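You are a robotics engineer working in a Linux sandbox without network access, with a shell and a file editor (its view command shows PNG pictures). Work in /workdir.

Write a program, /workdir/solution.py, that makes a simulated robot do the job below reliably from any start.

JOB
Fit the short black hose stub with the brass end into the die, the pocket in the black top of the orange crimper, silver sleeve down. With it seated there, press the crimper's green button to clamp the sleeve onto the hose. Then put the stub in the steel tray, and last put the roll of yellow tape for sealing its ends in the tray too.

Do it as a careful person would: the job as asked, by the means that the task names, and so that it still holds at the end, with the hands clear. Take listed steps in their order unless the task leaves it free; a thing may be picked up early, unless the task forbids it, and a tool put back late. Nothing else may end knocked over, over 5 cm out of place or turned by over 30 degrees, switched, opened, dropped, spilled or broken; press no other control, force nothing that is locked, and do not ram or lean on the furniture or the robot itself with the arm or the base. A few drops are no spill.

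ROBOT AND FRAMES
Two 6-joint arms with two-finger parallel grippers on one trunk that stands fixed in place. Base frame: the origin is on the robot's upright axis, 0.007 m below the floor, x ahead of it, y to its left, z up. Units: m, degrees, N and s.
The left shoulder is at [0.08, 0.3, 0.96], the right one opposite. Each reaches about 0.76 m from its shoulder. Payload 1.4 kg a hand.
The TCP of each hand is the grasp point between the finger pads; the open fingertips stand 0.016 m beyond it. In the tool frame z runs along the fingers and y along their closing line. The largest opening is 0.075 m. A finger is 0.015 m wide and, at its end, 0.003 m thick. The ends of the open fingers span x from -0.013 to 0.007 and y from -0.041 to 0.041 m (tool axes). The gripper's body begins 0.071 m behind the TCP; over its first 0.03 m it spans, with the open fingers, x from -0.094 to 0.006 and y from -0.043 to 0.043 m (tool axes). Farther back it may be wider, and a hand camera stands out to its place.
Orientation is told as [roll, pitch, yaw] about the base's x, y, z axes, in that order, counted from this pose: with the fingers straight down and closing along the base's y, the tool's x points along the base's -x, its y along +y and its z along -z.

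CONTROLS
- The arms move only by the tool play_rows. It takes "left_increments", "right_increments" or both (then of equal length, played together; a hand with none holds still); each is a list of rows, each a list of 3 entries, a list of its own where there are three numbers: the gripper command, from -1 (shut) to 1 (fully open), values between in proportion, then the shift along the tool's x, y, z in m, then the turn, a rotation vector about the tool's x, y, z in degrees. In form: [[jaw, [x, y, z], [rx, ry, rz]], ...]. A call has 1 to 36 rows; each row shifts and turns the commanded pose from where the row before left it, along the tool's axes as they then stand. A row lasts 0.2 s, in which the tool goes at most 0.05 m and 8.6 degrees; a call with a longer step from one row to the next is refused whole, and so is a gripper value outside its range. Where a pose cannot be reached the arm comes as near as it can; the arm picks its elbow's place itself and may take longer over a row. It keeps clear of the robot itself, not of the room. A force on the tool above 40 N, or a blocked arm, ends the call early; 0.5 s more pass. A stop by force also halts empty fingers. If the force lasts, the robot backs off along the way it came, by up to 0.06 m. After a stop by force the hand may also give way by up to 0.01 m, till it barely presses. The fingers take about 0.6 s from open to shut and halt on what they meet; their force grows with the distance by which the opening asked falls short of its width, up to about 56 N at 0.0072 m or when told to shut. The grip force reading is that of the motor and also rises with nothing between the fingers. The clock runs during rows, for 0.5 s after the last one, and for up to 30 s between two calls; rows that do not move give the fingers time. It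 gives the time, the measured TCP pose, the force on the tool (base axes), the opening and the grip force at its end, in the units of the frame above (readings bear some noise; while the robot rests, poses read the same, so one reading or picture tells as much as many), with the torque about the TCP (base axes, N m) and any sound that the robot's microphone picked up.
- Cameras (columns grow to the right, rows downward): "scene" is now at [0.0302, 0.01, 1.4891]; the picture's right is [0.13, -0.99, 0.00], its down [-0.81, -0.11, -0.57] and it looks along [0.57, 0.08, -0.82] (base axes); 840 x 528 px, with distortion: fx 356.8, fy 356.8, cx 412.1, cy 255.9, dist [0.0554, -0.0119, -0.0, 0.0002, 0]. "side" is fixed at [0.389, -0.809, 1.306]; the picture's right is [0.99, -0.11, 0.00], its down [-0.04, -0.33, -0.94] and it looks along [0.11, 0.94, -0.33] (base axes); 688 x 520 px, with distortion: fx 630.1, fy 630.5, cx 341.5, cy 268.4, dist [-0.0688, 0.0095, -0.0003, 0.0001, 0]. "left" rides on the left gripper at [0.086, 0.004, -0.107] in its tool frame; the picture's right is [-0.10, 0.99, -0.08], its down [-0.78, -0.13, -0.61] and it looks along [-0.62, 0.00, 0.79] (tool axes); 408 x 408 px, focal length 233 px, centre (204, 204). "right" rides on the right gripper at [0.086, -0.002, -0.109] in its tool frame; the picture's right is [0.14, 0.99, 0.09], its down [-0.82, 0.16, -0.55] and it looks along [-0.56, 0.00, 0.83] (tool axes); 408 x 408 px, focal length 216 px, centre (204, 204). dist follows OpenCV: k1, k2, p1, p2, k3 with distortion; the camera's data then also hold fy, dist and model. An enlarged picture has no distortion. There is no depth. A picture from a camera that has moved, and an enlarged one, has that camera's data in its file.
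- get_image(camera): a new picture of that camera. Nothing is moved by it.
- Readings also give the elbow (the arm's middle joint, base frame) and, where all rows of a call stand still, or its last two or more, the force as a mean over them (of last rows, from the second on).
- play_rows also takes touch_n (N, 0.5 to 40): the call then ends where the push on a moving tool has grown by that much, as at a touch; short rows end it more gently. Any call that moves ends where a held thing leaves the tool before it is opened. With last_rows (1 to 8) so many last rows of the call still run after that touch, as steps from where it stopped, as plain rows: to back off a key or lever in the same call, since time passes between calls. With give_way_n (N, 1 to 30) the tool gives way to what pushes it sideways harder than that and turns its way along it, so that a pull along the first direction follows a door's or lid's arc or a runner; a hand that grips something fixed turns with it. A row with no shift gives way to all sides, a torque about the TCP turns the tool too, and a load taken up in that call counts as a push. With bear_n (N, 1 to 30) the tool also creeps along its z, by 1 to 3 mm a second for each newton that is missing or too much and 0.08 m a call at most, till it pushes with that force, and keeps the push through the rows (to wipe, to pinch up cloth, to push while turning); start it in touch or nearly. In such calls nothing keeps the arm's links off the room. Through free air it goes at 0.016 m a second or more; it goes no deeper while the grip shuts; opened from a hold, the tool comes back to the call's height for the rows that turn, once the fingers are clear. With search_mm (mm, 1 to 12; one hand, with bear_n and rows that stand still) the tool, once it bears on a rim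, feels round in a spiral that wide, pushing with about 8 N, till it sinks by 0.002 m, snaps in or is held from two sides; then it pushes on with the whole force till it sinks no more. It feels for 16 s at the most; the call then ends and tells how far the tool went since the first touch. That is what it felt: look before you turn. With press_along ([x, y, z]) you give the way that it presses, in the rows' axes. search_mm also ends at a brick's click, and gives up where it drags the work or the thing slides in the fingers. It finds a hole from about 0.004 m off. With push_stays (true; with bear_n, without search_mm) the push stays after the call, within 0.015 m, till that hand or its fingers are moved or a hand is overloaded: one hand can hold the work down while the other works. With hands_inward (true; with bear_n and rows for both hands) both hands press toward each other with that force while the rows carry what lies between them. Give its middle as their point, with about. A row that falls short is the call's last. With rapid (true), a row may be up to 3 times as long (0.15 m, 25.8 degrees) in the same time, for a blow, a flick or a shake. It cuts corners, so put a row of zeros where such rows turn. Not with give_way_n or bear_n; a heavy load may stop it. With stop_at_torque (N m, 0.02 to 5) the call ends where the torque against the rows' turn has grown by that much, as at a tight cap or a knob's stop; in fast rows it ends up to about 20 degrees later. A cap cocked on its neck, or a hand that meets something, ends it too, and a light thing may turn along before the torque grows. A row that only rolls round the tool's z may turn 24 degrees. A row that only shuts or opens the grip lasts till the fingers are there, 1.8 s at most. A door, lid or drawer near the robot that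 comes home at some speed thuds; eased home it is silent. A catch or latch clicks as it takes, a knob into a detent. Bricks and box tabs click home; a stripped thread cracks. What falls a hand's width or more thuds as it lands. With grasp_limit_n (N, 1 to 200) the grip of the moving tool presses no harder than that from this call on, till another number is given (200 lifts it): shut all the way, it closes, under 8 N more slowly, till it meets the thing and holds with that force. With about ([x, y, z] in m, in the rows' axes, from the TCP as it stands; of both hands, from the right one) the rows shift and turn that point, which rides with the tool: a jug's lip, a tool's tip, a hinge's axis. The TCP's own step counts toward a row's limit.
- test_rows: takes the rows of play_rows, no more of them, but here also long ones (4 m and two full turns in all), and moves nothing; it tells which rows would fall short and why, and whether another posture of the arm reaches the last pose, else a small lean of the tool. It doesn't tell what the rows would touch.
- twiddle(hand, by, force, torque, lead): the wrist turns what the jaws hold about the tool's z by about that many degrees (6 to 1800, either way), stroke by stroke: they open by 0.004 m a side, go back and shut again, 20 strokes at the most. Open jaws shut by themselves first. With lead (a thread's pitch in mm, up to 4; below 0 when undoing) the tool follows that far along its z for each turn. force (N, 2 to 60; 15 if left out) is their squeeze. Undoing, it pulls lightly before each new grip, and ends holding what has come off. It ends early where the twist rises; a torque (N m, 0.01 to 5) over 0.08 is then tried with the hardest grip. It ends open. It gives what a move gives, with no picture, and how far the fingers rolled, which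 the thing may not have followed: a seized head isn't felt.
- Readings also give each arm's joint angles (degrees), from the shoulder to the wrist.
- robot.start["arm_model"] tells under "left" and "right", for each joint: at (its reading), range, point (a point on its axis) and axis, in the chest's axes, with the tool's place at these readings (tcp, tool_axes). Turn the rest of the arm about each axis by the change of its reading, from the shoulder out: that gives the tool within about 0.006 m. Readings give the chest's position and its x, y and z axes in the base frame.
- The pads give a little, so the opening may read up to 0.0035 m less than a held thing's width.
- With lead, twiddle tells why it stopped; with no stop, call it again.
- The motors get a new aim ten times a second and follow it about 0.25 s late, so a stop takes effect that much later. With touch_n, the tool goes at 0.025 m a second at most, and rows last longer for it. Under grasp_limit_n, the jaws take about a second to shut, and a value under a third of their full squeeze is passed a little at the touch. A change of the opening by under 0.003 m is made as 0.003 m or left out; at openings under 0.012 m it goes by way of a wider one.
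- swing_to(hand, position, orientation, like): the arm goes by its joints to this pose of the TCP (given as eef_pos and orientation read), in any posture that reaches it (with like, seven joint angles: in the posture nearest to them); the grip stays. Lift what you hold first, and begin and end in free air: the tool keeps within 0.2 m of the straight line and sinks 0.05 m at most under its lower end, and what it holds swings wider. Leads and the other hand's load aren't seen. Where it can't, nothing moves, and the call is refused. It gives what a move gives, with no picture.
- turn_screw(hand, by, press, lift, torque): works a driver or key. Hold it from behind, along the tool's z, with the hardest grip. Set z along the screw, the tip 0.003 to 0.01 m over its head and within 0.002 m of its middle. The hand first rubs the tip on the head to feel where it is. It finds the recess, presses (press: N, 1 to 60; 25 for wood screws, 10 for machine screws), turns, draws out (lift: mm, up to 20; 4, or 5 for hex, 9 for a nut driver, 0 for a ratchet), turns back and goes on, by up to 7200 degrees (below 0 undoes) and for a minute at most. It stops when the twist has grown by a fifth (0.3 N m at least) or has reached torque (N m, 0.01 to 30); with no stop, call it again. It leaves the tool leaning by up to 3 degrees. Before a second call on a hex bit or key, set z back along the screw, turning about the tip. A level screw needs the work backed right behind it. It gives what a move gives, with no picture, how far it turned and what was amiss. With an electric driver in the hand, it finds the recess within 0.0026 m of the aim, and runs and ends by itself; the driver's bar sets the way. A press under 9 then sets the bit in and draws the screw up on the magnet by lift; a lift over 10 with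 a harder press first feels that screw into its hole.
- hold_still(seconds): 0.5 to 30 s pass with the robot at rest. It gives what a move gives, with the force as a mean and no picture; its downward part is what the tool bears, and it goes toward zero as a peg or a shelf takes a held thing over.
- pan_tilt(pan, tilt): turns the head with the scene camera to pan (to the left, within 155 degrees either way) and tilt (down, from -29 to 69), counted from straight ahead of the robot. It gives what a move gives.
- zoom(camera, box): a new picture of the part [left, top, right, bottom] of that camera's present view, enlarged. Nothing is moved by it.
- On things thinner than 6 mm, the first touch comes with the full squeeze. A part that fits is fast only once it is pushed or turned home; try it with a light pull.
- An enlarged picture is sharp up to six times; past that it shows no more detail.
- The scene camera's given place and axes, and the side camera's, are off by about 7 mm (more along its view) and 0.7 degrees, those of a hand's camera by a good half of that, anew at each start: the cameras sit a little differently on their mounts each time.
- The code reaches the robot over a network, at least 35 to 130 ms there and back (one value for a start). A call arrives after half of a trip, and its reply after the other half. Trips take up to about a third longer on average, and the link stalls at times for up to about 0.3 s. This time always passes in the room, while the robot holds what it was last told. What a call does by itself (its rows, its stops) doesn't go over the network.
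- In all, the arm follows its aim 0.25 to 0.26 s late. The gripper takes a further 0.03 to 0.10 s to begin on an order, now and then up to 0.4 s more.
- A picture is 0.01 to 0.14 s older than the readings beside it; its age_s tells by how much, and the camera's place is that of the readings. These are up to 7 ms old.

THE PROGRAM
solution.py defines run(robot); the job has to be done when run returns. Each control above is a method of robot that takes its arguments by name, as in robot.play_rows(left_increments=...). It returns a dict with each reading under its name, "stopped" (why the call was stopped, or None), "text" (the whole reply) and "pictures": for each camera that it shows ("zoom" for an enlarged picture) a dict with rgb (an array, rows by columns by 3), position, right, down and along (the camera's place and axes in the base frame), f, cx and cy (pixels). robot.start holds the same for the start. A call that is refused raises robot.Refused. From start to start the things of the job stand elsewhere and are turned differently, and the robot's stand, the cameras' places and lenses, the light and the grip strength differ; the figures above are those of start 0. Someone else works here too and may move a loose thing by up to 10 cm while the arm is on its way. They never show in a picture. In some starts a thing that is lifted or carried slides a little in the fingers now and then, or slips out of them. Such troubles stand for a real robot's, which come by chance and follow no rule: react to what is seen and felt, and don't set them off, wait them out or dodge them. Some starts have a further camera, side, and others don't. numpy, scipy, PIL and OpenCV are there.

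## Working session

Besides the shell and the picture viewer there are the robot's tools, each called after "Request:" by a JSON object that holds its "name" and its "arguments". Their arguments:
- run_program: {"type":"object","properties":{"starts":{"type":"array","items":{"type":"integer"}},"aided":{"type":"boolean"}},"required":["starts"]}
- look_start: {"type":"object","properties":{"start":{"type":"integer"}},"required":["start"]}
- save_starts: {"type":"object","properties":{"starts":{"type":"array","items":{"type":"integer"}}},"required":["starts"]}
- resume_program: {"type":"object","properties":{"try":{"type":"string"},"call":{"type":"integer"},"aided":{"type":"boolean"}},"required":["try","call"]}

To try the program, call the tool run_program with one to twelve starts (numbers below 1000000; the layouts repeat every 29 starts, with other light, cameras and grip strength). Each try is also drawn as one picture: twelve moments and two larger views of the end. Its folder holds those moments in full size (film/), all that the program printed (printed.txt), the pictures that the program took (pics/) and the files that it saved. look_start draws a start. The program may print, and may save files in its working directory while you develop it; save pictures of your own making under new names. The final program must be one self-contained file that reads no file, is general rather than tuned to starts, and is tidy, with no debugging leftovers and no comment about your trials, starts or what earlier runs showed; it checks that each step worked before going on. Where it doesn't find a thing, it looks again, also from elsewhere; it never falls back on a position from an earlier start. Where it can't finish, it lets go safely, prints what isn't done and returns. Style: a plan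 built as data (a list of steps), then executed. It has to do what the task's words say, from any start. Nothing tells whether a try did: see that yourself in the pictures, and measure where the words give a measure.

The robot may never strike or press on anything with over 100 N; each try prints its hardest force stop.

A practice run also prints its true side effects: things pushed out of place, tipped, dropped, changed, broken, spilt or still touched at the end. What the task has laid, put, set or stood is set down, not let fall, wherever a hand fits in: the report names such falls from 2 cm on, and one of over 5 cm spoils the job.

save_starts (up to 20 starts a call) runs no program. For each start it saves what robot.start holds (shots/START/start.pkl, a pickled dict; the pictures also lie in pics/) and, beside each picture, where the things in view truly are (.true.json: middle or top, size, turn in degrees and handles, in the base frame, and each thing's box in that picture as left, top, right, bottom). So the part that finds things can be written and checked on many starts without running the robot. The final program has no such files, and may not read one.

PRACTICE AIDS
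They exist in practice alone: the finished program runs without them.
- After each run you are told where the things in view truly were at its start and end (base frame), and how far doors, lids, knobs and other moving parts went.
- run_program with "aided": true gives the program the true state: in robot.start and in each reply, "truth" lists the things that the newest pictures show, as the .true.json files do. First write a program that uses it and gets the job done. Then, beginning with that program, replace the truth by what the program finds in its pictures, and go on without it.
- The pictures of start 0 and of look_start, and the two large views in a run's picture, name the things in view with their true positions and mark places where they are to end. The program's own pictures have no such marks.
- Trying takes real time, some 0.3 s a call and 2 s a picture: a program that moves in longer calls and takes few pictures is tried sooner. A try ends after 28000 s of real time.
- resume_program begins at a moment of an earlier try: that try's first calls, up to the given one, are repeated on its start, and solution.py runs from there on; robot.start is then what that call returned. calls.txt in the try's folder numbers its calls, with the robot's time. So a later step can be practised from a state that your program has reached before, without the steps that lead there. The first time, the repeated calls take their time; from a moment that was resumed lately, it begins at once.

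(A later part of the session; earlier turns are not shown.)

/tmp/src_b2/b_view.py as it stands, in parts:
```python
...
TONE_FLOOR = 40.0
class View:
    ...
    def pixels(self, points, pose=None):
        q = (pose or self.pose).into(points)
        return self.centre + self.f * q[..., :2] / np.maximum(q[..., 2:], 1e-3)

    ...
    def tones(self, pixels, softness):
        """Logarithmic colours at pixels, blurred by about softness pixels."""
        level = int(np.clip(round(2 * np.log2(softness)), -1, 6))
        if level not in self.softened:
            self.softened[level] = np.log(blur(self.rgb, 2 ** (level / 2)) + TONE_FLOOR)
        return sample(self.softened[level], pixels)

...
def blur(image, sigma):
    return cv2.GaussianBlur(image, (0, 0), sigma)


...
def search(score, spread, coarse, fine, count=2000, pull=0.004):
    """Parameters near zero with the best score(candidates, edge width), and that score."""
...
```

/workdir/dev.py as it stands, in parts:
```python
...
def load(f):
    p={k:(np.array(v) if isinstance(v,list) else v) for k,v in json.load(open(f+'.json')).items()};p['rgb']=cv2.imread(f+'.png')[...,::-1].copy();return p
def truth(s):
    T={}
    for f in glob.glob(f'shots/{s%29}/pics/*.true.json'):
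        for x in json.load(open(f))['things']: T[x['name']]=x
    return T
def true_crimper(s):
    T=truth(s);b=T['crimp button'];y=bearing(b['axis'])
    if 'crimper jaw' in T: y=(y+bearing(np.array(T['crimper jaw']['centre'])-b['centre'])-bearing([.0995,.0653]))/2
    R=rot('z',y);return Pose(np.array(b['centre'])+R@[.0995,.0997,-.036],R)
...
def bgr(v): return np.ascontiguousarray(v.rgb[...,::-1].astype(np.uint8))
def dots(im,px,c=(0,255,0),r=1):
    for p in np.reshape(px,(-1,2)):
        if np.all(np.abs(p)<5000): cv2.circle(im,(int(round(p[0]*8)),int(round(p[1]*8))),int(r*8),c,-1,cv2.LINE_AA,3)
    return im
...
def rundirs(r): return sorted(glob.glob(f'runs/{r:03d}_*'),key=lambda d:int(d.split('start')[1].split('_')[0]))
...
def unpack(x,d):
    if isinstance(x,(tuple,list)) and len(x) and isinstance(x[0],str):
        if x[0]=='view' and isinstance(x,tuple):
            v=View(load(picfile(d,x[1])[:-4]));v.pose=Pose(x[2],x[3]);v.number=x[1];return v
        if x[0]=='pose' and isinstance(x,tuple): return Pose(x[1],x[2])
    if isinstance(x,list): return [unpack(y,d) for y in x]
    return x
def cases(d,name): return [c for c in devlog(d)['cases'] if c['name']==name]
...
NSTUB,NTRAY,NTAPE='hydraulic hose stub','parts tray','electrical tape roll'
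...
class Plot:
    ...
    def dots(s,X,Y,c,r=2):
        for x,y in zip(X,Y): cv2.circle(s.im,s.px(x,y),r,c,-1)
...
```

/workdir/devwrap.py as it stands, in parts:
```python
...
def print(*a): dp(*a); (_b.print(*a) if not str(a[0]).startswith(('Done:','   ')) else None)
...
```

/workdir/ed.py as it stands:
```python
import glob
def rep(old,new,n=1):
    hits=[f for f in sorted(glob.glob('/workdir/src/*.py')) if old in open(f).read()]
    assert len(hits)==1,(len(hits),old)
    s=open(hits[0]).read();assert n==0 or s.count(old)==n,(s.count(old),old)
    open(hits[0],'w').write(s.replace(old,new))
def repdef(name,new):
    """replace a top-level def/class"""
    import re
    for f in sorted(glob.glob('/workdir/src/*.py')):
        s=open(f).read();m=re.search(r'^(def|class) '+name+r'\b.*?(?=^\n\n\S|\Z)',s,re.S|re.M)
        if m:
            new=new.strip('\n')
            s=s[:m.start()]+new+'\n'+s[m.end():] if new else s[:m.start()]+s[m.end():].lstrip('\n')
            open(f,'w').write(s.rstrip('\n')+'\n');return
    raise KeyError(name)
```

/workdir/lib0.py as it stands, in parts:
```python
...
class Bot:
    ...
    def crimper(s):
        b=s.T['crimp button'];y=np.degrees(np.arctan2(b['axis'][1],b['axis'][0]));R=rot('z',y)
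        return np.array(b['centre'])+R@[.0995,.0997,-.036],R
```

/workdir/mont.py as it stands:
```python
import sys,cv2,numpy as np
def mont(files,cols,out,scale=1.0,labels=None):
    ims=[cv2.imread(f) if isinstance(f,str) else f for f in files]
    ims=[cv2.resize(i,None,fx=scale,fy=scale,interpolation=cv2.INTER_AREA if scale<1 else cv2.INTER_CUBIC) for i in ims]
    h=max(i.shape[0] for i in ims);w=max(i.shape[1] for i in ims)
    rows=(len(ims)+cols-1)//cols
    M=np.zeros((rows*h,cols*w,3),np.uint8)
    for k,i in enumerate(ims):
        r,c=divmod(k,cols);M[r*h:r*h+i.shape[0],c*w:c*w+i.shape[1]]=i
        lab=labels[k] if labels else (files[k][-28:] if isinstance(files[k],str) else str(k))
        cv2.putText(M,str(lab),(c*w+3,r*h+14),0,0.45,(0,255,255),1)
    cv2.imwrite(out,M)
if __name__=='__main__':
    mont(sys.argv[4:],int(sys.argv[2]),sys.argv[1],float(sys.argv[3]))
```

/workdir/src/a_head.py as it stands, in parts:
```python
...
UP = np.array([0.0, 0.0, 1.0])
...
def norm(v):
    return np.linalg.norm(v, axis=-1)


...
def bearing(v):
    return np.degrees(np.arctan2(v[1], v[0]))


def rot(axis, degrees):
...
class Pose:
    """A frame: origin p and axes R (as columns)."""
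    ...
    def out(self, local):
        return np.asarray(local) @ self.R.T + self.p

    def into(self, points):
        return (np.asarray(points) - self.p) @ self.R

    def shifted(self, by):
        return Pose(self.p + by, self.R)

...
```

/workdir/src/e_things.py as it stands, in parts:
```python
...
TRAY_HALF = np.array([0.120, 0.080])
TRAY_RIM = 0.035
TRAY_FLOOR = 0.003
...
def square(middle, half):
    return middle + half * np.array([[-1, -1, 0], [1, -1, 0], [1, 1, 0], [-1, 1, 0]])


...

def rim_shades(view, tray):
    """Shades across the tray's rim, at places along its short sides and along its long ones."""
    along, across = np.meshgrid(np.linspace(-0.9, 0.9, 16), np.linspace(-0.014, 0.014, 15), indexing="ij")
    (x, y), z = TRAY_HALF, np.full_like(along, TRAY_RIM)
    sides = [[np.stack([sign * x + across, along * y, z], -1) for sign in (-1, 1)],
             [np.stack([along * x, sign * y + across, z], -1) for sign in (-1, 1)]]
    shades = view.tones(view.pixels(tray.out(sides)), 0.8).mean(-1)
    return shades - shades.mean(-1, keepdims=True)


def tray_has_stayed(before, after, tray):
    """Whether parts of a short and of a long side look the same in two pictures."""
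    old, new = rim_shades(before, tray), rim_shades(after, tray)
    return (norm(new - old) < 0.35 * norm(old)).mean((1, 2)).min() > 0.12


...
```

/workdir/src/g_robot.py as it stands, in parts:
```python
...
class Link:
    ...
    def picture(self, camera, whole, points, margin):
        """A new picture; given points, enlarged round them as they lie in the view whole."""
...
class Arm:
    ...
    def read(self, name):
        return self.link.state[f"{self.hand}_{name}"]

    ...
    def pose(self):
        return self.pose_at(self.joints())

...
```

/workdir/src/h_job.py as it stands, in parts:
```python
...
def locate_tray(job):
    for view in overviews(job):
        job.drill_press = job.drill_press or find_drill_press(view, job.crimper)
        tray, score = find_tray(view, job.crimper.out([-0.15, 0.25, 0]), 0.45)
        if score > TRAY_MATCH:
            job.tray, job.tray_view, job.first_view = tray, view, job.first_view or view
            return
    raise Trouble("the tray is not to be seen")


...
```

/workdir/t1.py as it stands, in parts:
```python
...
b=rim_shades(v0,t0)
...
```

```bash
cd /workdir && for s in 155 184 213 157; do echo == $s; sed -n '/Done: see that the stub is in the tray/,/Done: pick up the tape/p' runs/031_start$s/dev.txt | grep -v "find_t\|Done" | sed 's/yaw .*//; s/ [0-9.]*s score//' | cut -c1-170; done; echo == 242;  sed -n '/Done: pick up the tape/,$p' runs/031_start242/dev.txt | grep -v "find_tray" | sed 's/yaw .*//; s/ [0-9.]*s score//' | cut -c1-150 | head -60
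```

```text
== 155
   [122] fit_tape [0.8] at [675.  335.9 884.2] err [-0.3  1.2 -9.3] 
   [122] choose_pose 5.0s left pitch 61 q [ 13.4  42.   94.5 -17.  -20.4 -80. ] reach 105 leeway [0.4 0.5 1. ] cost 38.0
   [123] grip 0.0 lag [ 0.8  0.3 -3.4]
   [126] fit_tape [0.8] at [678.6 334.1 884.9] err [ 3.4 -0.7 -8.6] 
   [129] fit_tape [0.6] at [679.2 333.9 884.4] err [ 4.  -0.8 -9.1] 
   !! call 132 play_rows: stopped in row 7 (left hand): the force on the tool passed its limit at 40 N (the readings are from after the stop); the commanded pose is now t
     offset [0. 0. 0.] q2 85
   [132] let_go lag [0. 0. 0.] F [1.3, 1.3, 1.8] true height 15.000000000000014 tilt 90
   [134] grip 0.0 lag [1.7 1.1 2. ]
     moved [0. 0. 0.]
   STAGED
   [139] fit_tape [0.8] at [689.2 334.7 884.2] err [ 0.   1.  -9.4] 
   [139] choose_pose 12.7s left pitch 42 q [  1.8  59.   40.1  39.8   9.1 -14. ] reach 14 leeway [0.7 0.7 0.9] cost 2.6
   [139] choose_pose 3.4s None cost inf
   [143] fit_tape [0.8] at [689.8 335.2 885.3] err [ 0.5  1.5 -8.3] 
   [154] fit_tape [0.7] at [690.6 334.2 887.1] err [ 1.4  0.5 -6.4] 
   [162] grip 0.0608 lag [5.3 0.1 1. ]
   [164] fit_tape [0.6] at [686.6 332.8 945.1] err [ 1.4  1.1 -6.4] 
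   [164] fit_tape [0.6] at [686.2 332.7 945.1] err [ 0.9  0.9 -6.4] 
   [164] slid 3.2 mid [7.8 0.6 8.6] axis [-68.3  -2.8 -73. ] open 0.0608
== 184
   [125] fit_tape [0.8] at [672.2 328.9 889.7] err [-0.   1.5 -9.2] 
   [125] choose_pose 5.1s left pitch 62 q [ 12.6  40.9  97.  -19.8 -17.2 -80.8] reach 103 leeway [0.4 0.8 1.1] cost 40.9
   [126] grip 0.0 lag [-0.   0.2  0.2]
   [129] fit_tape [0.8] at [676.2 327.6 889.7] err [ 3.9  0.3 -9.2] 
   [132] fit_tape [0.6] at [676.8 327.7 889.5] err [ 4.5  0.3 -9.4] 
   !! call 135 play_rows: stopped in row 8 (left hand): the force on the tool passed its limit at 40 N (the readings are from after the stop); the commanded pose is now t
     offset [0. 0. 0.] q2 85
   [135] let_go lag [0. 0. 0.] F [0.0, 0.0, 1.7] true height 15.000000000000014 tilt 91
   [137] grip 0.0 lag [1.7 0.8 2.6]
     moved [0. 0. 0.]
   STAGED
   [142] fit_tape [0.8] at [688.8 326.3 889.8] err [-0.4  1.1 -9.1] 
   [142] choose_pose 11.7s left pitch 41 q [ 2.2 58.6 40.7 39.   6.5 -9.6] reach 14 leeway [0.7 0.7 1.1] cost 3.8
   [142] choose_pose 3.5s None cost inf
   [146] fit_tape [0.8] at [691.1 326.8 889.7] err [ 1.9  1.6 -9.2] 
   [157] fit_tape [0.7] at [692.6 326.8 890.7] err [ 3.4  1.6 -8.1] 
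   [165] grip 0.0605 lag [ 5.9 -0.8 -0.6]
   [167] fit_tape [0.5] at [685.7 322.4 950.4] err [ 3.5  1.1 -7.4] 
   [167] fit_tape [0.5] at [685.4 323.  950.6] err [ 3.3  1.8 -7.3] 
   [167] slid 4.0 mid [ 6.8 -0.8  4.6] axis [-68.3  -1.8 -73. ] open 0.0605
== 213
   [124] fit_tape [0.8] at [666.6 334.5 882.4] err [-0.8  1.3 -8.8] 
   [124] choose_pose 5.4s left pitch 54 q [ 2.3 38.1 88.5 -1.3 -6.8 54.9] reach 106 leeway [0.2 1.3 1.4] cost 27.5
   [125] grip 0.0 lag [ 1.   0.2 -1. ]
   [128] fit_tape [0.8] at [673.7 330.2 883.1] err [ 6.3 -3.1 -8.1] 
   [131] fit_tape [0.7] at [673.8 330.3 883.2] err [ 6.4 -2.9 -8. ] 
     offset [0. 0. 0.] q2 20
   [135] let_go lag [-4.4  3.8  0. ] F [-8.9, -0.2, 2.8] true height 15.000000000000014 tilt 91
   [137] grip 0.0 lag [-0.3  3.7  0.8]
     moved [0. 0. 0.]
   STAGED
   [142] fit_tape [0.8] at [748.8 333.6 882.2] err [-0.6  1.  -9. ] 
   [142] choose_pose 4.1s left pitch 51 q [  0.5  59.6  49.9  23.6  24.5 -99.3] reach 25 leeway [0.7 1.3 1.4] cost 1.2
   [143] grip 0.0 lag [ 1.4 -1.3 -1.6]
   [146] fit_tape [0.8] at [755.1 332.5 885.1] err [ 5.7 -0.1 -6.1] 
   [149] fit_tape [0.7] at [755.1 333.3 885.3] err [ 5.7  0.7 -5.9] 
     offset [0. 0. 0.] q2 80
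   [152] let_go lag [1.7 0.9 1.4] F [6.6, -0.6, 1.4] true height 15.000000000000014 tilt 91
   [154] grip 0.0 lag [ 0.3  0.5 -0.3]
     moved [0. 0. 0.]
   [158] fit_tape [0.8] at [678.8 289.8 882. ] err [-0.8  1.5 -9.2] 
   [158] choose_pose 3.4s left pitch 40 q [ 0.  55.3 46.7 36.8 -1.3 -0.8] reach 21 leeway [0.8 1.8 2.4] cost 0.6
   [158] choose_pose 3.7s None cost inf
   [162] fit_tape [0.8] at [684.3 285.3 882.9] err [ 4.7 -3.  -8.3] 
   [166] fit_tape [0.7] at [683.8 285.  883. ] err [ 4.2 -3.3 -8.2] 
   [174] grip 0.0606 lag [ 1.4 -1.4  0.5]
   [176] fit_tape [0.5] at [678.3 283.  947.3] err [ 4.6 -3.3 -5.9] 
   [176] fit_tape [0.5] at [678.3 283.  947.3] err [ 4.7 -3.2 -5.9] 
   [176] slid 2.8 mid [ 4.  -0.1  6.4] axis [-66.1  -1.6 -75. ] open 0.0606
== 157
   [121] fit_tape [0.8] at [584.  381.2 883.1] err [ -2.1   0.5 -10.1] 
   [121] choose_pose 3.5s left pitch 44 q [ 10.9  24.2  99.4   8.5 -10.5  31.2] reach 138 leeway [0.6 1.7 2.1] cost 1.6
   [122] grip 0.0 lag [ 1.3  0.7 -0.1]
   [125] fit_tape [0.1] at [580.5 374.6 878.6] err [ 53.5   1.2 -14.6] 
Could not stage: the roll is no longer where it was.
   [129] fit_tape [0.7] at [524.9 373.7 882.9] err [ -2.1   0.3 -10.3] 
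   [129] choose_pose 1.0s left pitch 31 q [  8.6  19.5 100.2  24.3  -5.3  38.1] reach 141 leeway [2.  2.1 2.3] cost 0.3
   [130] grip 0.0 lag [ 0.2 -0.1 -0.9]
   [133] fit_tape [0.9] at [525.  371.7 882.6] err [ -1.9  -1.7 -10.6] 
   [136] fit_tape [0.8] at [525.2 371.7 882.3] err [ -1.8  -1.7 -10.9] 
     offset [0. 0. 0.] q2 39
   [139] let_go lag [ 0.4 -1.2  3.2] F [-3.3, -0.6, 1.7] true height 16.000000000000014 tilt 90
   [141] grip 0.0 lag [0.4 0.6 1.3]
     moved [0. 0. 0.]
   STAGED
   [146] fit_tape [0.8] at [641.  377.5 883.2] err [ -2.    0.4 -10. ] 
   [146] choose_pose 3.5s left pitch 34 q [  8.2  45.9  59.5  35.7   4.1 -10.5] reach 41 leeway [0.6 0.8 0.8] cost 1.0
   [146] choose_pose 4.0s None cost inf
   [150] fit_tape [0.9] at [647.6 373.4 884.2] err [ 4.6 -3.7 -9. ] 
   [153] fit_tape [0.8] at [648.9 373.  884.8] err [ 5.9 -4.1 -8.4] 
   [157] grip 0.0606 lag [0.  0.8 1. ]
   [159] fit_tape [0.6] at [645.9 373.4 952.2] err [ 3.9 -2.7 -6. ] 
   [159] fit_tape [0.6] at [645.9 373.4 952.2] err [ 3.9 -2.7 -6. ] 
   [159] slid 2.4 mid [0.8 0.2 7.9] axis [-56.4  -0.3 -82.6] open 0.0606
== 242
Done: pick up the tape.
   [172] choose_pose 6.2s left pitch 41 q [-20.4  37.2  75.5  31.2  21.  -26.4] reach 74 leeway [0.5 0.7 0.8] cost 1.3
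   [176] fit_tape [0.6] at [586.2 141.1 944.6] err [  0.4  -0.2 -11.7] 
   [176] fit_tape [0.6] at [586.4 141.2 944.5] err [  0.6  -0.1 -11.8] 
   [176] slid 0.9 mid [ 7.   0.  11.5] axis [-65.9  -0.8 -75.2] open 0.0622
   [178] fit_tape [0.4] at [587.7 142.4 945.2] err [  1.9   1.1 -11.2] 
   [184] fit_tape [0.4] at [590.2 139.3 893.3] err [  1.5   1.  -12. ] 
   [184] fit_tape [0.4] at [589.7 139.1 893.5] err [  0.9   0.8 -11.9] 
   [184] slid 2.2 mid [ 5.9  0.6 12.6] axis [-68.   -0.5 -73.4] open 0.0616
     offset [0. 0. 0.] q2 78
   [184] let_go lag [ 2.1 -1.5  6.1] F [0.6, -0.8, 2.1] true height 13.00000000000001 tilt 0
     moved [0. 0. 0.]
Done: lay the tape in the tray.
   [190] find_tape 0.5699999928474426 at [593.3 140.5 892.4] err [  4.5   2.1 -13. ] 
   [191] fit_tape [0.7] at [591.8 139.7 892.2] err [  3.    1.3 -13.1] 
Could not see that the tape is in the tray: the roll is not in the tray.
   [193] find_tape 0.5699999928474426 at [593.3 140.5 892.4] err [  4.5   2.1 -13. ] 
   [194] fit_tape [0.7] at [591.9 139.7 892.1] err [  3.1   1.4 -13.3] 
Done: find the tape and bring it in reach.
   [194] choose_pose 5.4s left pitch 49 q [-26.   56.5  43.4  65.1  45.3 -68. ] reach 18 leeway [-0.1  0.6  1.5] cost 518.9
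   [194] choose_pose 5.2s None cost inf
   [199] fit_tape [0.6] at [588.8 140.7 892.7] err [ -0.    2.4 -12.6] 
   [209] fit_tape [0.4] at [589.1 142.5 893.4] err [  0.3   4.2 -11.9] 
   [214] grip 0.0645 lag [-1.1 -1.  -0.3]
   !! call 215 play_rows: stopped in row 8 (left hand): the held thing left the tool; the commanded pose is now the measured one 
Could not pick up the tape: the roll slipped out of the fingers.
   [218] find_tape 0.5699999928474426 at [592.  145.9 892.2] err [  5.2   2.6 -13.1] 
   [219] fit_tape [0.7] at [590.4 145.2 892.1] err [  3.6   1.8 -13.2] 
Done: find the tape and bring it in reach.
   [219] choose_pose 5.8s left pitch 49 q [-25.5  54.3  47.4  62.5  45.3 -67.4] reach 23 leeway [-0.1  1.   1.5] cost 518.9
   [219] choose_pose 5.6s None cost inf
   [225] fit_tape [0.5] at [587.4 147.1 893. ] err [  0.6   3.8 -12.3] 
   [230] fit_tape [0.4] at [587.6 147.7 893.7] err [  0.8   4.4 -11.6] 
   [234] grip 0.0645 lag [ 0.4 -1.2 -0.8]
   [236] fit_tape [0.3] at [586.5 149.7 959. ] err [  0.7   2.3 -11.3] 
   [236] fit_tape [0.3] at [587.  150.8 959. ] err [  1.2   3.5 -11.4] 
   [236] slid 0.0 mid [ 2.3 -0.9 12. ] axis [-76.3   0.  -64.7] open 0.0645
Done: pick up the tape.
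   [236] choose_pose 2.9s None cost inf
   [236] choose_pose 1.1s left pitch 43 q [-6.4 35.3 81.  20.3  0.4 -4. ] reach 87 leeway [0.7 2.  3.5] cost 0.5
   [240] fit_tape [0.3] at [620.2 223.1 948.3] err [  0.3   1.9 -10.1] 
   [240] fit_tape [0.3] at [616.6 223.6 951.5] err [-3.4  2.4 -6.9] 
   [240] slid 0.0 mid [ 2.3 -0.9 12. ] axis [-76.3   0.  -64.7] open 0.0645
   [242] fit_tape [0.4] at [623.7 224.3 944.4] err [  3.7   3.1 -13.9] 
   [245] fit_tape [0.3] at [632.5 219.2 923.9] err [  0.6  -1.  -11.4] 
   [245] fit_tape [0.3] at [629.1 219.1 926.1] err [-2.9 -1.1 -9.2] 
   [245] slid 0.0 mid [ 2.3 -0.9 12. ] axis [-76.3   0.  -64.7] open 0.0645
Could not lay the tape in the tray: the roll came down on something.
Done: find the tape and bring it in reach.
Done: pick up the tape.
   [246] choose_pose 3.4s None cost inf
   [246] choose_pose 1.3s left pitch 43 q [-6.4 35.3 81.  20.3  0.4 -4. ] reach 87 leeway [0.7 2.  3.5] cost 0.5
   [250] fit_tape [0.3] at [621.1 224.6 944.5] err [  1.1   2.4 -10.8] 
   [250] fit_tape [0.3] at [621.6 225.  944.3] err [  1.7   2.7 -11. ] 
   [250] slid 2.7 mid [ 2.7  0.3 10.5] axis [-74.5   1.7 -66.7] open 0.0645
   [252] fit_tape [0.4] at [623.2 224.9 941.8] err [  3.2   2.6 -13.5] 
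   [258] fit_tape [0.3] at [628.  223.1 925. ] err [ -2.    0.9 -11.3] 
   [258] fit_tape [0.3] at [626.8 223.2 926.2] err [ -3.1   1.  -10.2] 
   [258] slid 0.0 mid [ 2.7  0.3 10.5] axis [-74.5   1.7 -66.7] open 0.0645
Could not lay the tape in the tray: the roll came down on something.
```

View /workdir/runs/031_start242/film.png

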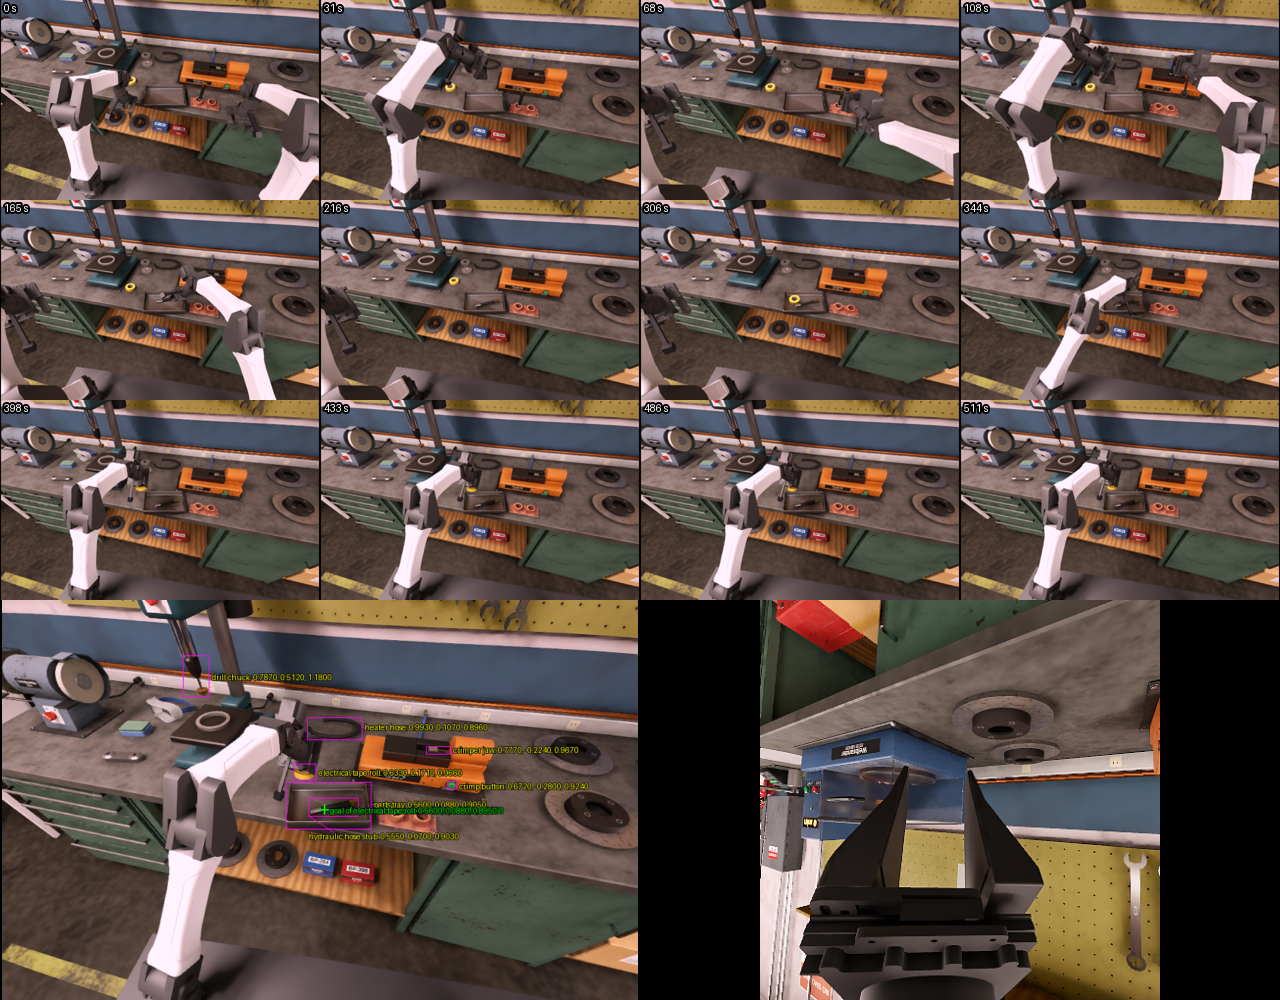

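```bash
cd /workdir && grep find_tray runs/031_start242/dev.txt | cut -c1-150; cat > t.py <<'EOF'
exec(open('dev.py').read())
A=[]
for d,ks in(('runs/031_start242',[0,2,3]),('runs/022_start39',[1])):
  C=cases(d,'find_tray')
  for k in ks:
    c=C[k];v=unpack(c['args'],d)[0];r,s=unpack(c['result'],d);r0=unpack(C[0]['result'],d)[0]
    m=v.pixels(r0.p).astype(int);o=m-[70,50]
    im=cv2.resize(bgr(v)[o[1]:o[1]+100,o[0]:o[0]+140],None,fx=4,fy=4,interpolation=cv2.INTER_CUBIC)
    cv2.polylines(im,[((v.pixels(r.out(square(UP*TRAY_RIM,np.r_[TRAY_HALF,0])))-o+.5)*4).astype(np.int32)],True,(0,255,0),1);A.append(im)
cv2.imwrite('/tmp/h.png',np.vstack([np.hstack(A[:2]),np.hstack(A[2:])]))
EOF
python3 t.py
```

```text
   [25] find_tray 1.0s score 0.6000000238418579 at [565.8  75.2 892.3] err [ -5.8  -1.1 -17. ] yaw 98/-82.0
   [122] find_tray 0.8s score 0.5899999737739563 at [565.8  75.2 892.3] err [ -5.8  -1.1 -17. ] yaw 98/-82.0
   [140] find_tray 0.7s score 0.5799999833106995 at [565.8  75.2 892.3] err [ -5.8  -1.1 -17. ] yaw 98/-82.0
   [189] find_tray 0.8s score 0.5600000023841858 at [ 855.6 -208.1  892.3] err [ 284.  -284.5  -17. ] yaw 84/-82.0
   [192] find_tray 0.8s score 0.5600000023841858 at [ 855.6 -208.1  892.3] err [ 284.  -284.5  -17. ] yaw 84/-82.0
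   [217] find_tray 0.8s score 0.5600000023841858 at [ 855.6 -208.1  892.3] err [ 284.  -284.5  -17. ] yaw 84/-82.0
```

View /tmp/h.png

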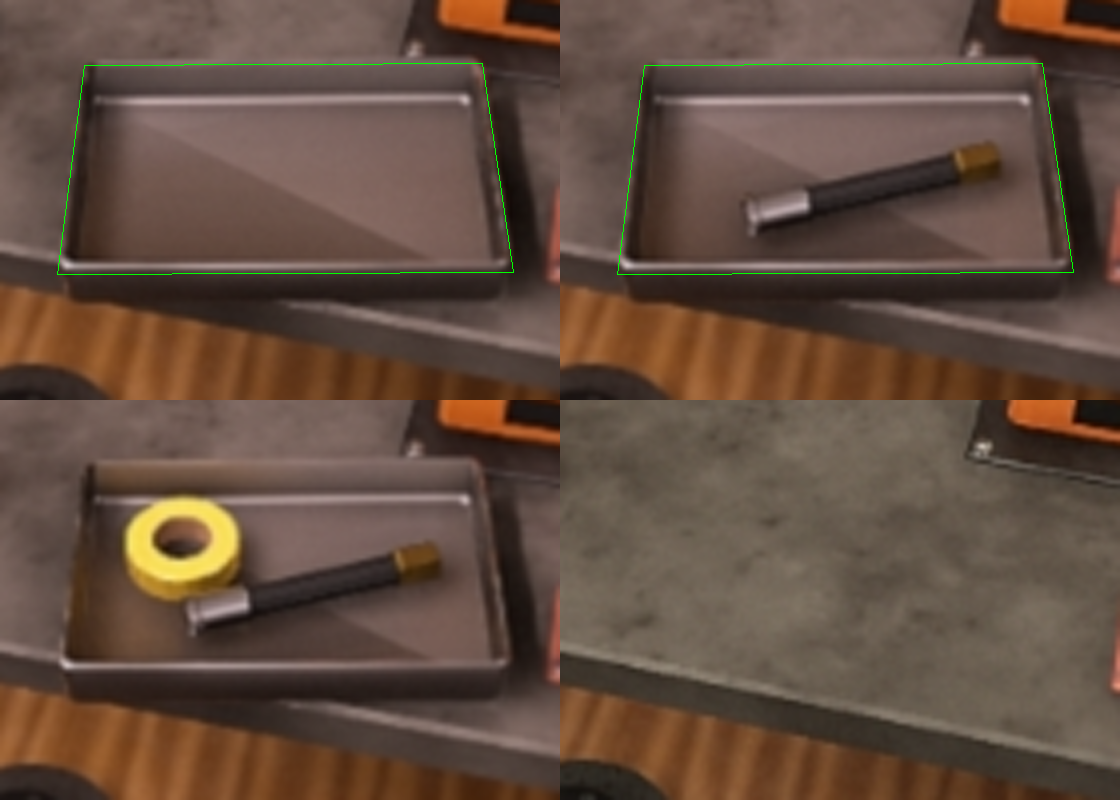

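```bash
cd /workdir && ls runs/022_start39; sed -n '/Done: take the clamped/,$p' runs/022_start39/dev.txt | cut -c1-170 | head -24; cat > t21.py <<'EOF'
exec(open('dev.py').read())
np.set_printoptions(precision=0)
out=[]
for r in (23,24,25,27,28,29,31):
  for d in rundirs(r):
    C=cases(d,'find_tray')
    if len(C)<2: continue
    first=unpack(C[0]['result'],d)[0]
    for c in (C[0],C[-1]):
        t,s=unpack(c['result'],d)
        if norm(t.p-first.p)>.1: t=first
        out.append((d,c['args'][0],c['crimper'],(t.p,t.R),float(s)))
pickle.dump(out,open('trays.pkl','wb'));S=np.array([o[-1] for o in out]);print(len(out),np.round(np.sort(S)[:15]*100))
EOF
python3 t21.py
```

```text
calls.txt
dev.pkl
dev.txt
film
film.png
pics
printed.txt
solution.py
112 [56. 59. 60. 60. 61. 61. 61. 62. 62. 62. 63. 63. 63. 63. 63.]
```

View /workdir/runs/022_start39/film.png

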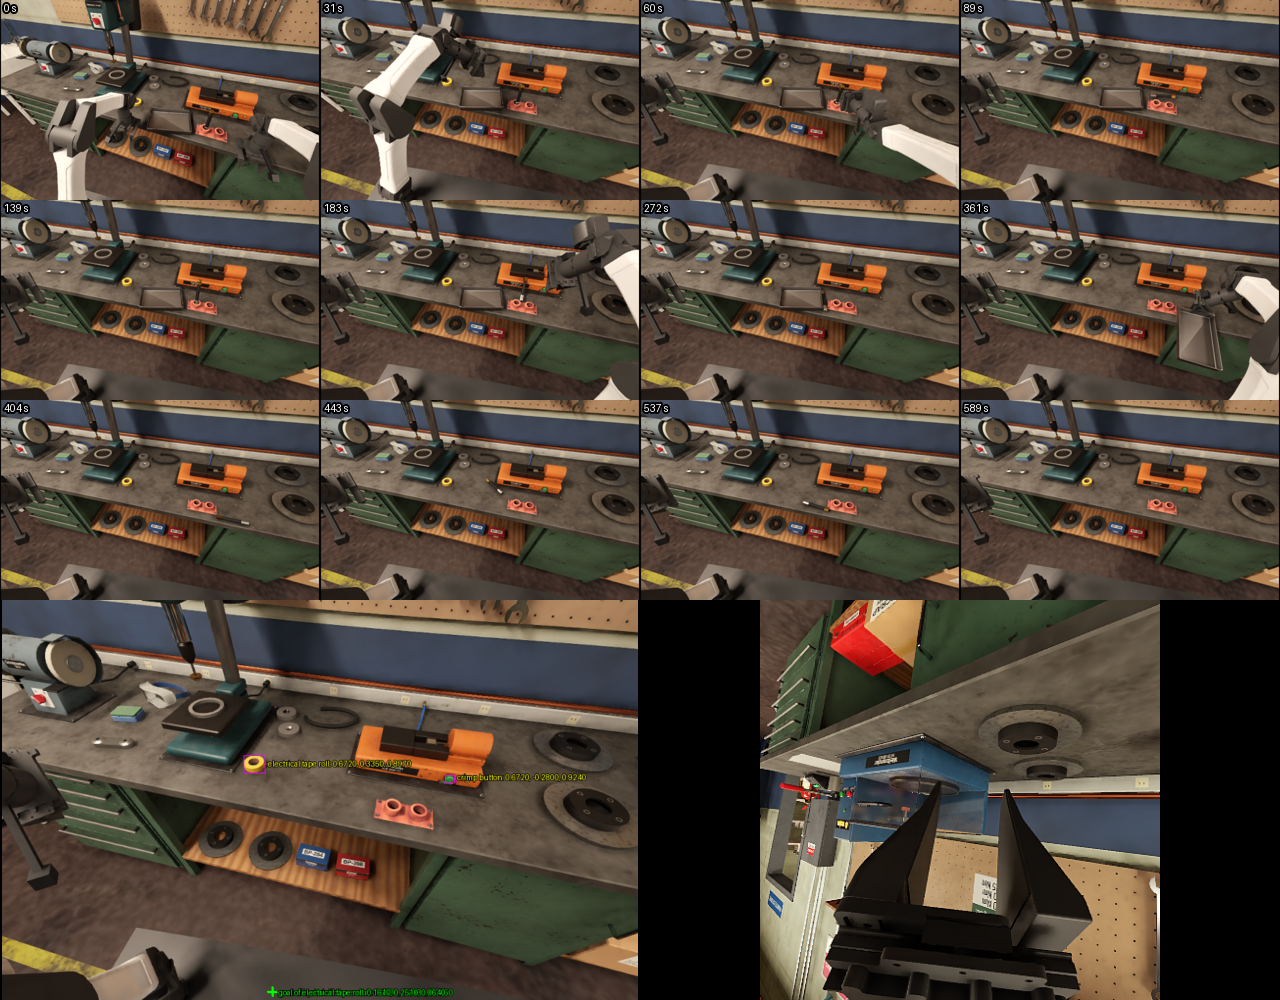

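```bash
cd /workdir && cat > p8.py <<'EOF'
from ed import *
repdef('find_tray','''
def straight_edges(view, frame, half, cell):
    """Plans, 2 * half cells wide, of the edges across a frame's x and y at the heights of the tray's rim and floor."""
    tone = np.log(blur(view.rgb, 0.7).mean(-1) + TONE_FLOOR)
    edges = np.zeros((2, 2 * half + 1, 2 * half + 1), np.float32)
    cells = square(np.full(3, half), half)[:, 1::-1]
    for height, weight, slack in ((TRAY_RIM, 0.65, 3), (TRAY_FLOOR, 0.35, 5)):
        corners = view.pixels(frame.out(square(UP * height, half * cell)))
        warp = cv2.getPerspectiveTransform(np.float32(corners), np.float32(cells))
        plan = cv2.warpPerspective(tone, warp, edges.shape[1:], borderMode=cv2.BORDER_REPLICATE)
        for axis in (0, 1):
            slope = np.abs(ndimage.uniform_filter1d(np.gradient(plan, axis=axis), 15, 1 - axis))
            slope = np.maximum(slope - 0.006, 0)
            edges[axis] += weight * ndimage.uniform_filter1d(slope / (slope + 0.03), slack, axis)
    return edges


def find_tray(view, crimper):
    """The tray's pose on the bench before or beside the crimper, by its four straight sides, and its score."""
    cell, span = 0.002, 230
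    border = int(norm(TRAY_HALF) / cell)
    places = np.pad(np.moveaxis(np.indices((2 * span + 1,) * 2) - span, 0, -1) * cell, ((0, 0), (0, 0), (0, 1)))
    best, best_score = None, 0.0
    for yaw in range(0, 90, 2):
        frame = Pose([-0.15, 0.25, 0], rot("z", yaw))
        x, y, _ = np.moveaxis(frame.out(places), -1, 0)
        free = (np.abs(x + 0.17) < 0.17) & (np.abs(y - 0.2) < 0.35) & ((x < -0.16) | (y > 0.26))
        edges = straight_edges(view, crimper @ frame, span + border, cell)
        for quarter, size in ((0, TRAY_HALF), (90, TRAY_HALF[::-1])):
            reach = ((size - 0.001) / cell).astype(int)
            score = 1.0
            for axis in (0, 1):
                side = ndimage.uniform_filter1d(edges[axis], 2 * reach[1 - axis] - 9, 1 - axis) + 0.05
                score = score * np.roll(side, reach[axis], axis) * np.roll(side, -reach[axis], axis)
            score = score[border:-border, border:-border][free]
            if score.max() > best_score:
                best, best_score = crimper @ frame @ Pose(places[free][score.argmax()], rot("z", quarter)), score.max()
    return best, best_score ** 0.25 - 0.05
''')
rep("find_tray(view, job.crimper.out([-0.15, 0.25, 0]), 0.45)","find_tray(view, job.crimper)")
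EOF
python3 p8.py; cat > t22.py <<'EOF'
exec(open('dev.py').read())
import inspect,re
src=re.search(r'^def find_tray.*?(?=^\n\n\S)',open('src/e_things.py').read(),re.S|re.M).group(0)
exec(src.replace('def find_tray(view, crimper)','def false_tray(view, crimper,t)').replace("        edges = straight","        free &= norm(frame.out(places)-crimper.into(t))>.02\n        edges = straight"))
R=[]
for i,(d,v,c,t,s0) in enumerate(pickle.load(open('trays.pkl','rb'))):
    if i%2!=int(sys.argv[1]): continue
    v=unpack(v,d);c=unpack(c,d);t=Pose(*t);t0=time.time();a,s=find_tray(v,c);t0=time.time()-t0;b,f=false_tray(v,c,t.p)
    R.append((s-f,d,'true %.2f err %.0f false %.2f at %.0f mm yaw %.0f'%(s,norm(a.p-t.p)*1e3,f,norm(b.p-t.p)*1e3,(bearing(t.R.T@b.R[:,0])+90)%180-90),np.round(c.into(b.p)[:2],2)))
R.sort(key=lambda r:r[0])
for r in R[:9]:print('%.2f'%r[0],*r[1:])
print('median',R[len(R)//2][0],t0)
EOF
(python3 t22.py 0 > /tmp/a0 &  python3 t22.py 1 > /tmp/a1; wait); cat /tmp/a0 /tmp/a1
```

```text
0.01 runs/027_start92 true 0.73 err 0 false 0.72 at 20 mm yaw -0 [-0.23  0.25]
0.02 runs/027_start88 true 0.64 err 0 false 0.62 at 20 mm yaw -0 [-0.24  0.25]
0.02 runs/028_start117 true 0.68 err 1 false 0.65 at 21 mm yaw -1 [-0.24  0.23]
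0.04 runs/031_start242 true 0.59 err 1 false 0.56 at 21 mm yaw 0 [-0.25  0.23]
0.04 runs/031_start184 true 0.63 err 0 false 0.59 at 20 mm yaw 0 [-0.25  0.23]
0.04 runs/025_start68 true 0.65 err 1 false 0.60 at 21 mm yaw 1 [-0.25  0.23]
0.04 runs/028_start121 true 0.68 err 0 false 0.64 at 22 mm yaw 1 [-0.23  0.23]
0.05 runs/031_start155 true 0.62 err 1 false 0.57 at 21 mm yaw 1 [-0.25  0.23]
0.05 runs/024_start63 true 0.69 err 0 false 0.65 at 20 mm yaw 0 [-0.23  0.23]
median 0.08445281 1.2408440113067627
0.00 runs/027_start92 true 0.71 err 0 false 0.71 at 22 mm yaw -0 [-0.23  0.23]
0.00 runs/031_start242 true 0.55 err 1 false 0.55 at 21 mm yaw 0 [-0.25  0.23]
0.01 runs/028_start121 true 0.66 err 1 false 0.66 at 21 mm yaw -1 [-0.23  0.23]
0.02 runs/027_start88 true 0.64 err 0 false 0.62 at 20 mm yaw -0 [-0.24  0.25]
0.02 runs/028_start117 true 0.67 err 1 false 0.65 at 20 mm yaw 1 [-0.25  0.23]
0.03 runs/031_start184 true 0.63 err 0 false 0.60 at 20 mm yaw 0 [-0.25  0.23]
0.03 runs/023_start4 true 0.69 err 1 false 0.66 at 21 mm yaw -1 [-0.22  0.22]
0.03 runs/031_start155 true 0.60 err 1 false 0.56 at 21 mm yaw 1 [-0.25  0.23]
0.03 runs/028_start123 true 0.66 err 1 false 0.63 at 21 mm yaw -1 [-0.26  0.24]
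median 0.069679916 1.2802577018737793
```

```bash
cd /workdir && cat > t23.py <<'EOF'
exec(open('dev.py').read())
out=[]
for r in (23,24,25,27,28,29,30,31):
  for d in rundirs(r):
    s=int(d.split('start')[1]);T=truth(s)[NTRAY];tc=true_crimper(s)
    for c in cases(d,'stub_likenesses'):
        v=unpack(c['args'],d)[0]
        if v.f>600:
            cr=unpack(c['crimper'],d);t=[unpack(x['result'],d)[0] for x in cases(d,'find_tray') if x['n']<c['n']][-1]
            tt=None
            if NTRAY in c['truth']: w,q=c['truth'][NTRAY];tt=([w[0],w[1],cr.p[2]],rot('z',q['yaw']+bearing(cr.R[:,0])-bearing(tc.R[:,0])))
            out.append((d,c['args'][0],c['crimper'],(t.p,t.R),tt))
pickle.dump(out,open('trayz.pkl','wb'));print(len(out),sum(o[-1] is not None for o in out),T)
A=[]
for key in('027_start92','031_start242','028_start121','027_start88','029_start127','028_start117'):
    d,v,c,t,tt=[o for o in out if key in o[0]][-1];v=unpack(v,d);t=Pose(*t);im=bgr(v)
    dots(im,v.pixels(t.out(square(UP*TRAY_RIM,np.r_[TRAY_HALF,0]))),(0,255,0),2)
    if tt: dots(im,v.pixels(Pose(*tt).out(square(UP*TRAY_RIM,np.r_[TRAY_HALF,0]))),(0,0,255),2)
    A.append(im[70:430,180:660]);print(v.f)
cv2.imwrite('/tmp/h.png',np.vstack([np.hstack(A[:3]),np.hstack(A[3:])]))
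EOF
python3 t23.py
```

```text
52 32 {'name': 'parts tray', 'centre': [0.56, 0.088, 0.905], 'size': [0.24, 0.16, 0.035], 'yaw': -82.0, 'tilt': 0, 'foot_top_z': [0.888, 0.923], 'box': [0, 309, 69, 408]}
1180.2
1312.3
1185.9
1120.9
1131.6
1108.8
```

View /tmp/h.png

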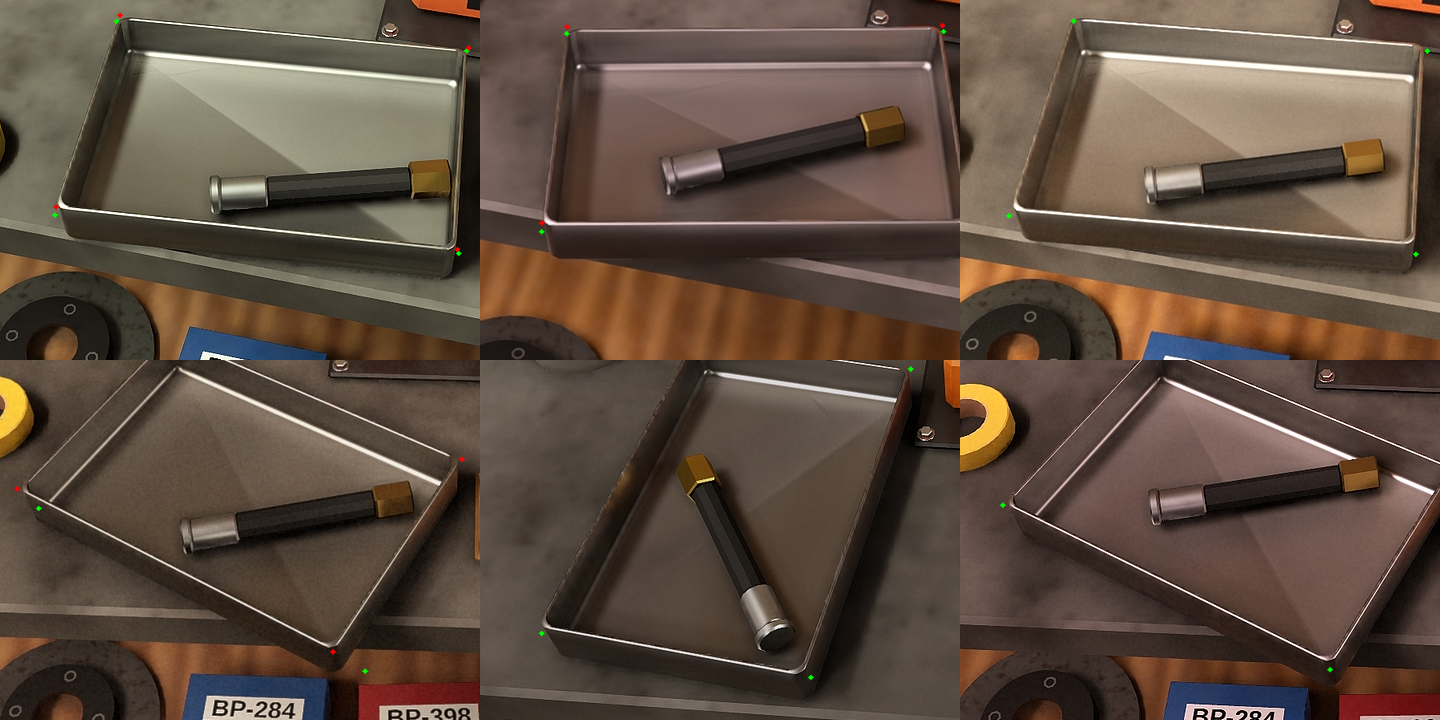

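```bash
cd /workdir && cat > p8.py <<'EOF'
from ed import *
repdef('rim_shades','''
def rim_shades(view, tray, shifts, count):
    """Shades at these shifts across the tray's rim, at places along its short sides and along its long ones."""
    along, across = np.meshgrid(np.linspace(-0.9, 0.9, count), shifts, indexing="ij")
    (x, y), z = TRAY_HALF - 0.0015, np.full_like(along, TRAY_RIM)
    sides = [[np.stack([sign * x + across, along * y, z], -1) for sign in (-1, 1)],
             [np.stack([along * x, sign * y + across, z], -1) for sign in (-1, 1)]]
    shades = view.tones(view.pixels(tray.out(sides)), 0.8).mean(-1)
    return shades - shades.mean(-1, keepdims=True)


def fit_tray(view, guess):
    """The tray's pose near a guess, by the thin lines that its rim, unlike a shadow, makes in an enlarged picture."""
    shifts = np.arange(-0.03, 0.03, 0.0005)
    best, best_score = guess, 0.0
    for yaw in np.arange(-4, 4.1, 0.5):
        tray = guess @ Pose(np.zeros(3), rot("z", yaw))
        shades = ndimage.gaussian_filter(rim_shades(view, tray, shifts, 60), (0, 0, 4, 1))
        lines = np.abs(shades - ndimage.gaussian_filter1d(shades, 2))
        strength = ndimage.gaussian_filter1d((lines / (lines + 0.01)).mean(2), 3).prod(1)
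        if strength.max(1).prod() > best_score:
            best, best_score = tray.shifted(tray.R[:, :2] @ shifts[strength.argmax(1)]), strength.max(1).prod()
    return best, best_score ** 0.25
''')
rep("    old, new = rim_shades(before, tray), rim_shades(after, tray)\n","    old, new = (rim_shades(view, tray, np.linspace(-0.014, 0.014, 15), 16) for view in (before, after))\n")
EOF
python3 p8.py; cat > t24.py <<'EOF'
exec(open('dev.py').read())
np.set_printoptions(precision=2)
rng=np.random.default_rng(0);E=[];S=[];F=[];sp=[];RV=[]
for d,v,c,t,tt in pickle.load(open('trayz.pkl','rb')):
    v=unpack(v,d);t=Pose(*t);t0=time.time();a,s=fit_tray(v,t);t0=time.time()-t0;S.append(s)
    if tt: E.append([*(a.p-tt[0])[:2]*1e3,(bearing(tt[1].T@a.R[:,0])+90)%180-90,*(t.p-tt[0])[:2]*1e3])
    q=[norm(fit_tray(v,a@Pose([*rng.uniform(-.022,.022,2),0],rot('z',rng.uniform(-3,3))))[0].p-a.p)*1e3 for _ in range(4)];sp.append(max(q))
    F.append(max(fit_tray(v,a@Pose([*rng.uniform(-.02,.02,2),0],rot('z',y)))[1] for y in(-14,14,90)))
    sh=np.arange(-.03,.03,.0005);x=ndimage.gaussian_filter(rim_shades(v,a,sh,60),(0,0,4,1));l=np.abs(x-ndimage.gaussian_filter1d(x,2));st=ndimage.gaussian_filter1d((l/(l+.01)).mean(2),3).prod(1)
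    RV.append((st[:,np.abs(sh)>.008].max(1)/st.max(1)).max())
E=np.array(E);print('err mean',E.mean(0),'sd',E.std(0),'max',np.abs(E).max(0));print('spread',np.sort(sp)[-6:]);print('true',np.sort(S)[:8],'false',np.sort(F)[-6:],'rival ratio',np.sort(RV)[-8:],t0)
EOF
python3 t24.py
```

```text
err mean [-2.31 -2.53  0.03 -4.91 -1.65] sd [2.31 7.52 0.47 1.94 3.3 ] max [11.31 31.64  1.07 10.59 18.72]
spread [ 0.69  0.72  0.76  0.82 30.73 32.11]
true [0.7  0.71 0.71 0.72 0.72 0.72 0.72 0.72] false [0.39 0.39 0.39 0.4  0.41 0.43] rival ratio [0.68 0.68 0.68 0.71 0.71 0.78 0.82 0.92] 0.03547859191894531
```

```bash
cd /workdir && cat > t.py <<'EOF'
exec(open('dev.py').read())
np.set_printoptions(precision=2)
A=[];P=[]
for d,v,c,t,tt in pickle.load(open('trayz.pkl','rb')):
    v=unpack(v,d);t=Pose(*t);a,s=fit_tray(v,t)
    if tt and norm(a.p-tt[0])>.008:
        im=bgr(v);print(d,(a.p-tt[0])*1e3,(t.p-tt[0])*1e3,s)
        for q,col in((a,(0,255,0)),(Pose(*tt),(0,0,255))):dots(im,v.pixels(q.out(square(UP*TRAY_RIM,np.r_[TRAY_HALF,0]))),col,3)
        A.append(im[20:500,150:690])
    else:
        H=TRAY_RIM;TRAY_RIM=TRAY_FLOOR;sh=np.arange(-.012,.0121,.0005)
        x=ndimage.gaussian_filter(rim_shades(v,a,sh,60),(0,0,4,1));TRAY_RIM=H;l=np.abs(x-ndimage.gaussian_filter1d(x,2));l=(l/(l+.01)).mean(2)
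        e=a.into(v.pose.p);k=np.argmax(np.abs(e[:2]));P.append([l[k,0][::-1],l[k,1]] if e[k]>0 else [l[k,1],l[k,0][::-1]])
print(sh[::2]*1e3);print(np.mean(P,0)[:,::2])
cv2.imwrite('/tmp/h.png',np.hstack(A))
EOF
python3 t.py
```

```text
runs/023_start12 [-10.61 -31.41   0.  ] [-5.41 -2.3   0.  ] 0.7199597
runs/031_start157 [-11.31 -31.64   0.  ] [-8.03 -1.98  0.  ] 0.7395244
[-12. -11. -10.  -9.  -8.  -7.  -6.  -5.  -4.  -3.  -2.  -1.   0.   1.   2.   3.   4.   5.   6.   7.   8.   9.  10.  11.  12.]
[[0.17 0.1  0.12 0.21 0.24 0.28 0.57 0.75 0.6  0.68 0.77 0.78 0.77 0.72 0.76 0.79 0.64 0.32 0.25 0.24 0.18 0.12 0.1  0.09 0.19]
 [0.37 0.15 0.19 0.16 0.13 0.12 0.14 0.17 0.19 0.22 0.25 0.6  0.6  0.47 0.45 0.27 0.29 0.33 0.28 0.23 0.21 0.2  0.19 0.2  0.34]]
```

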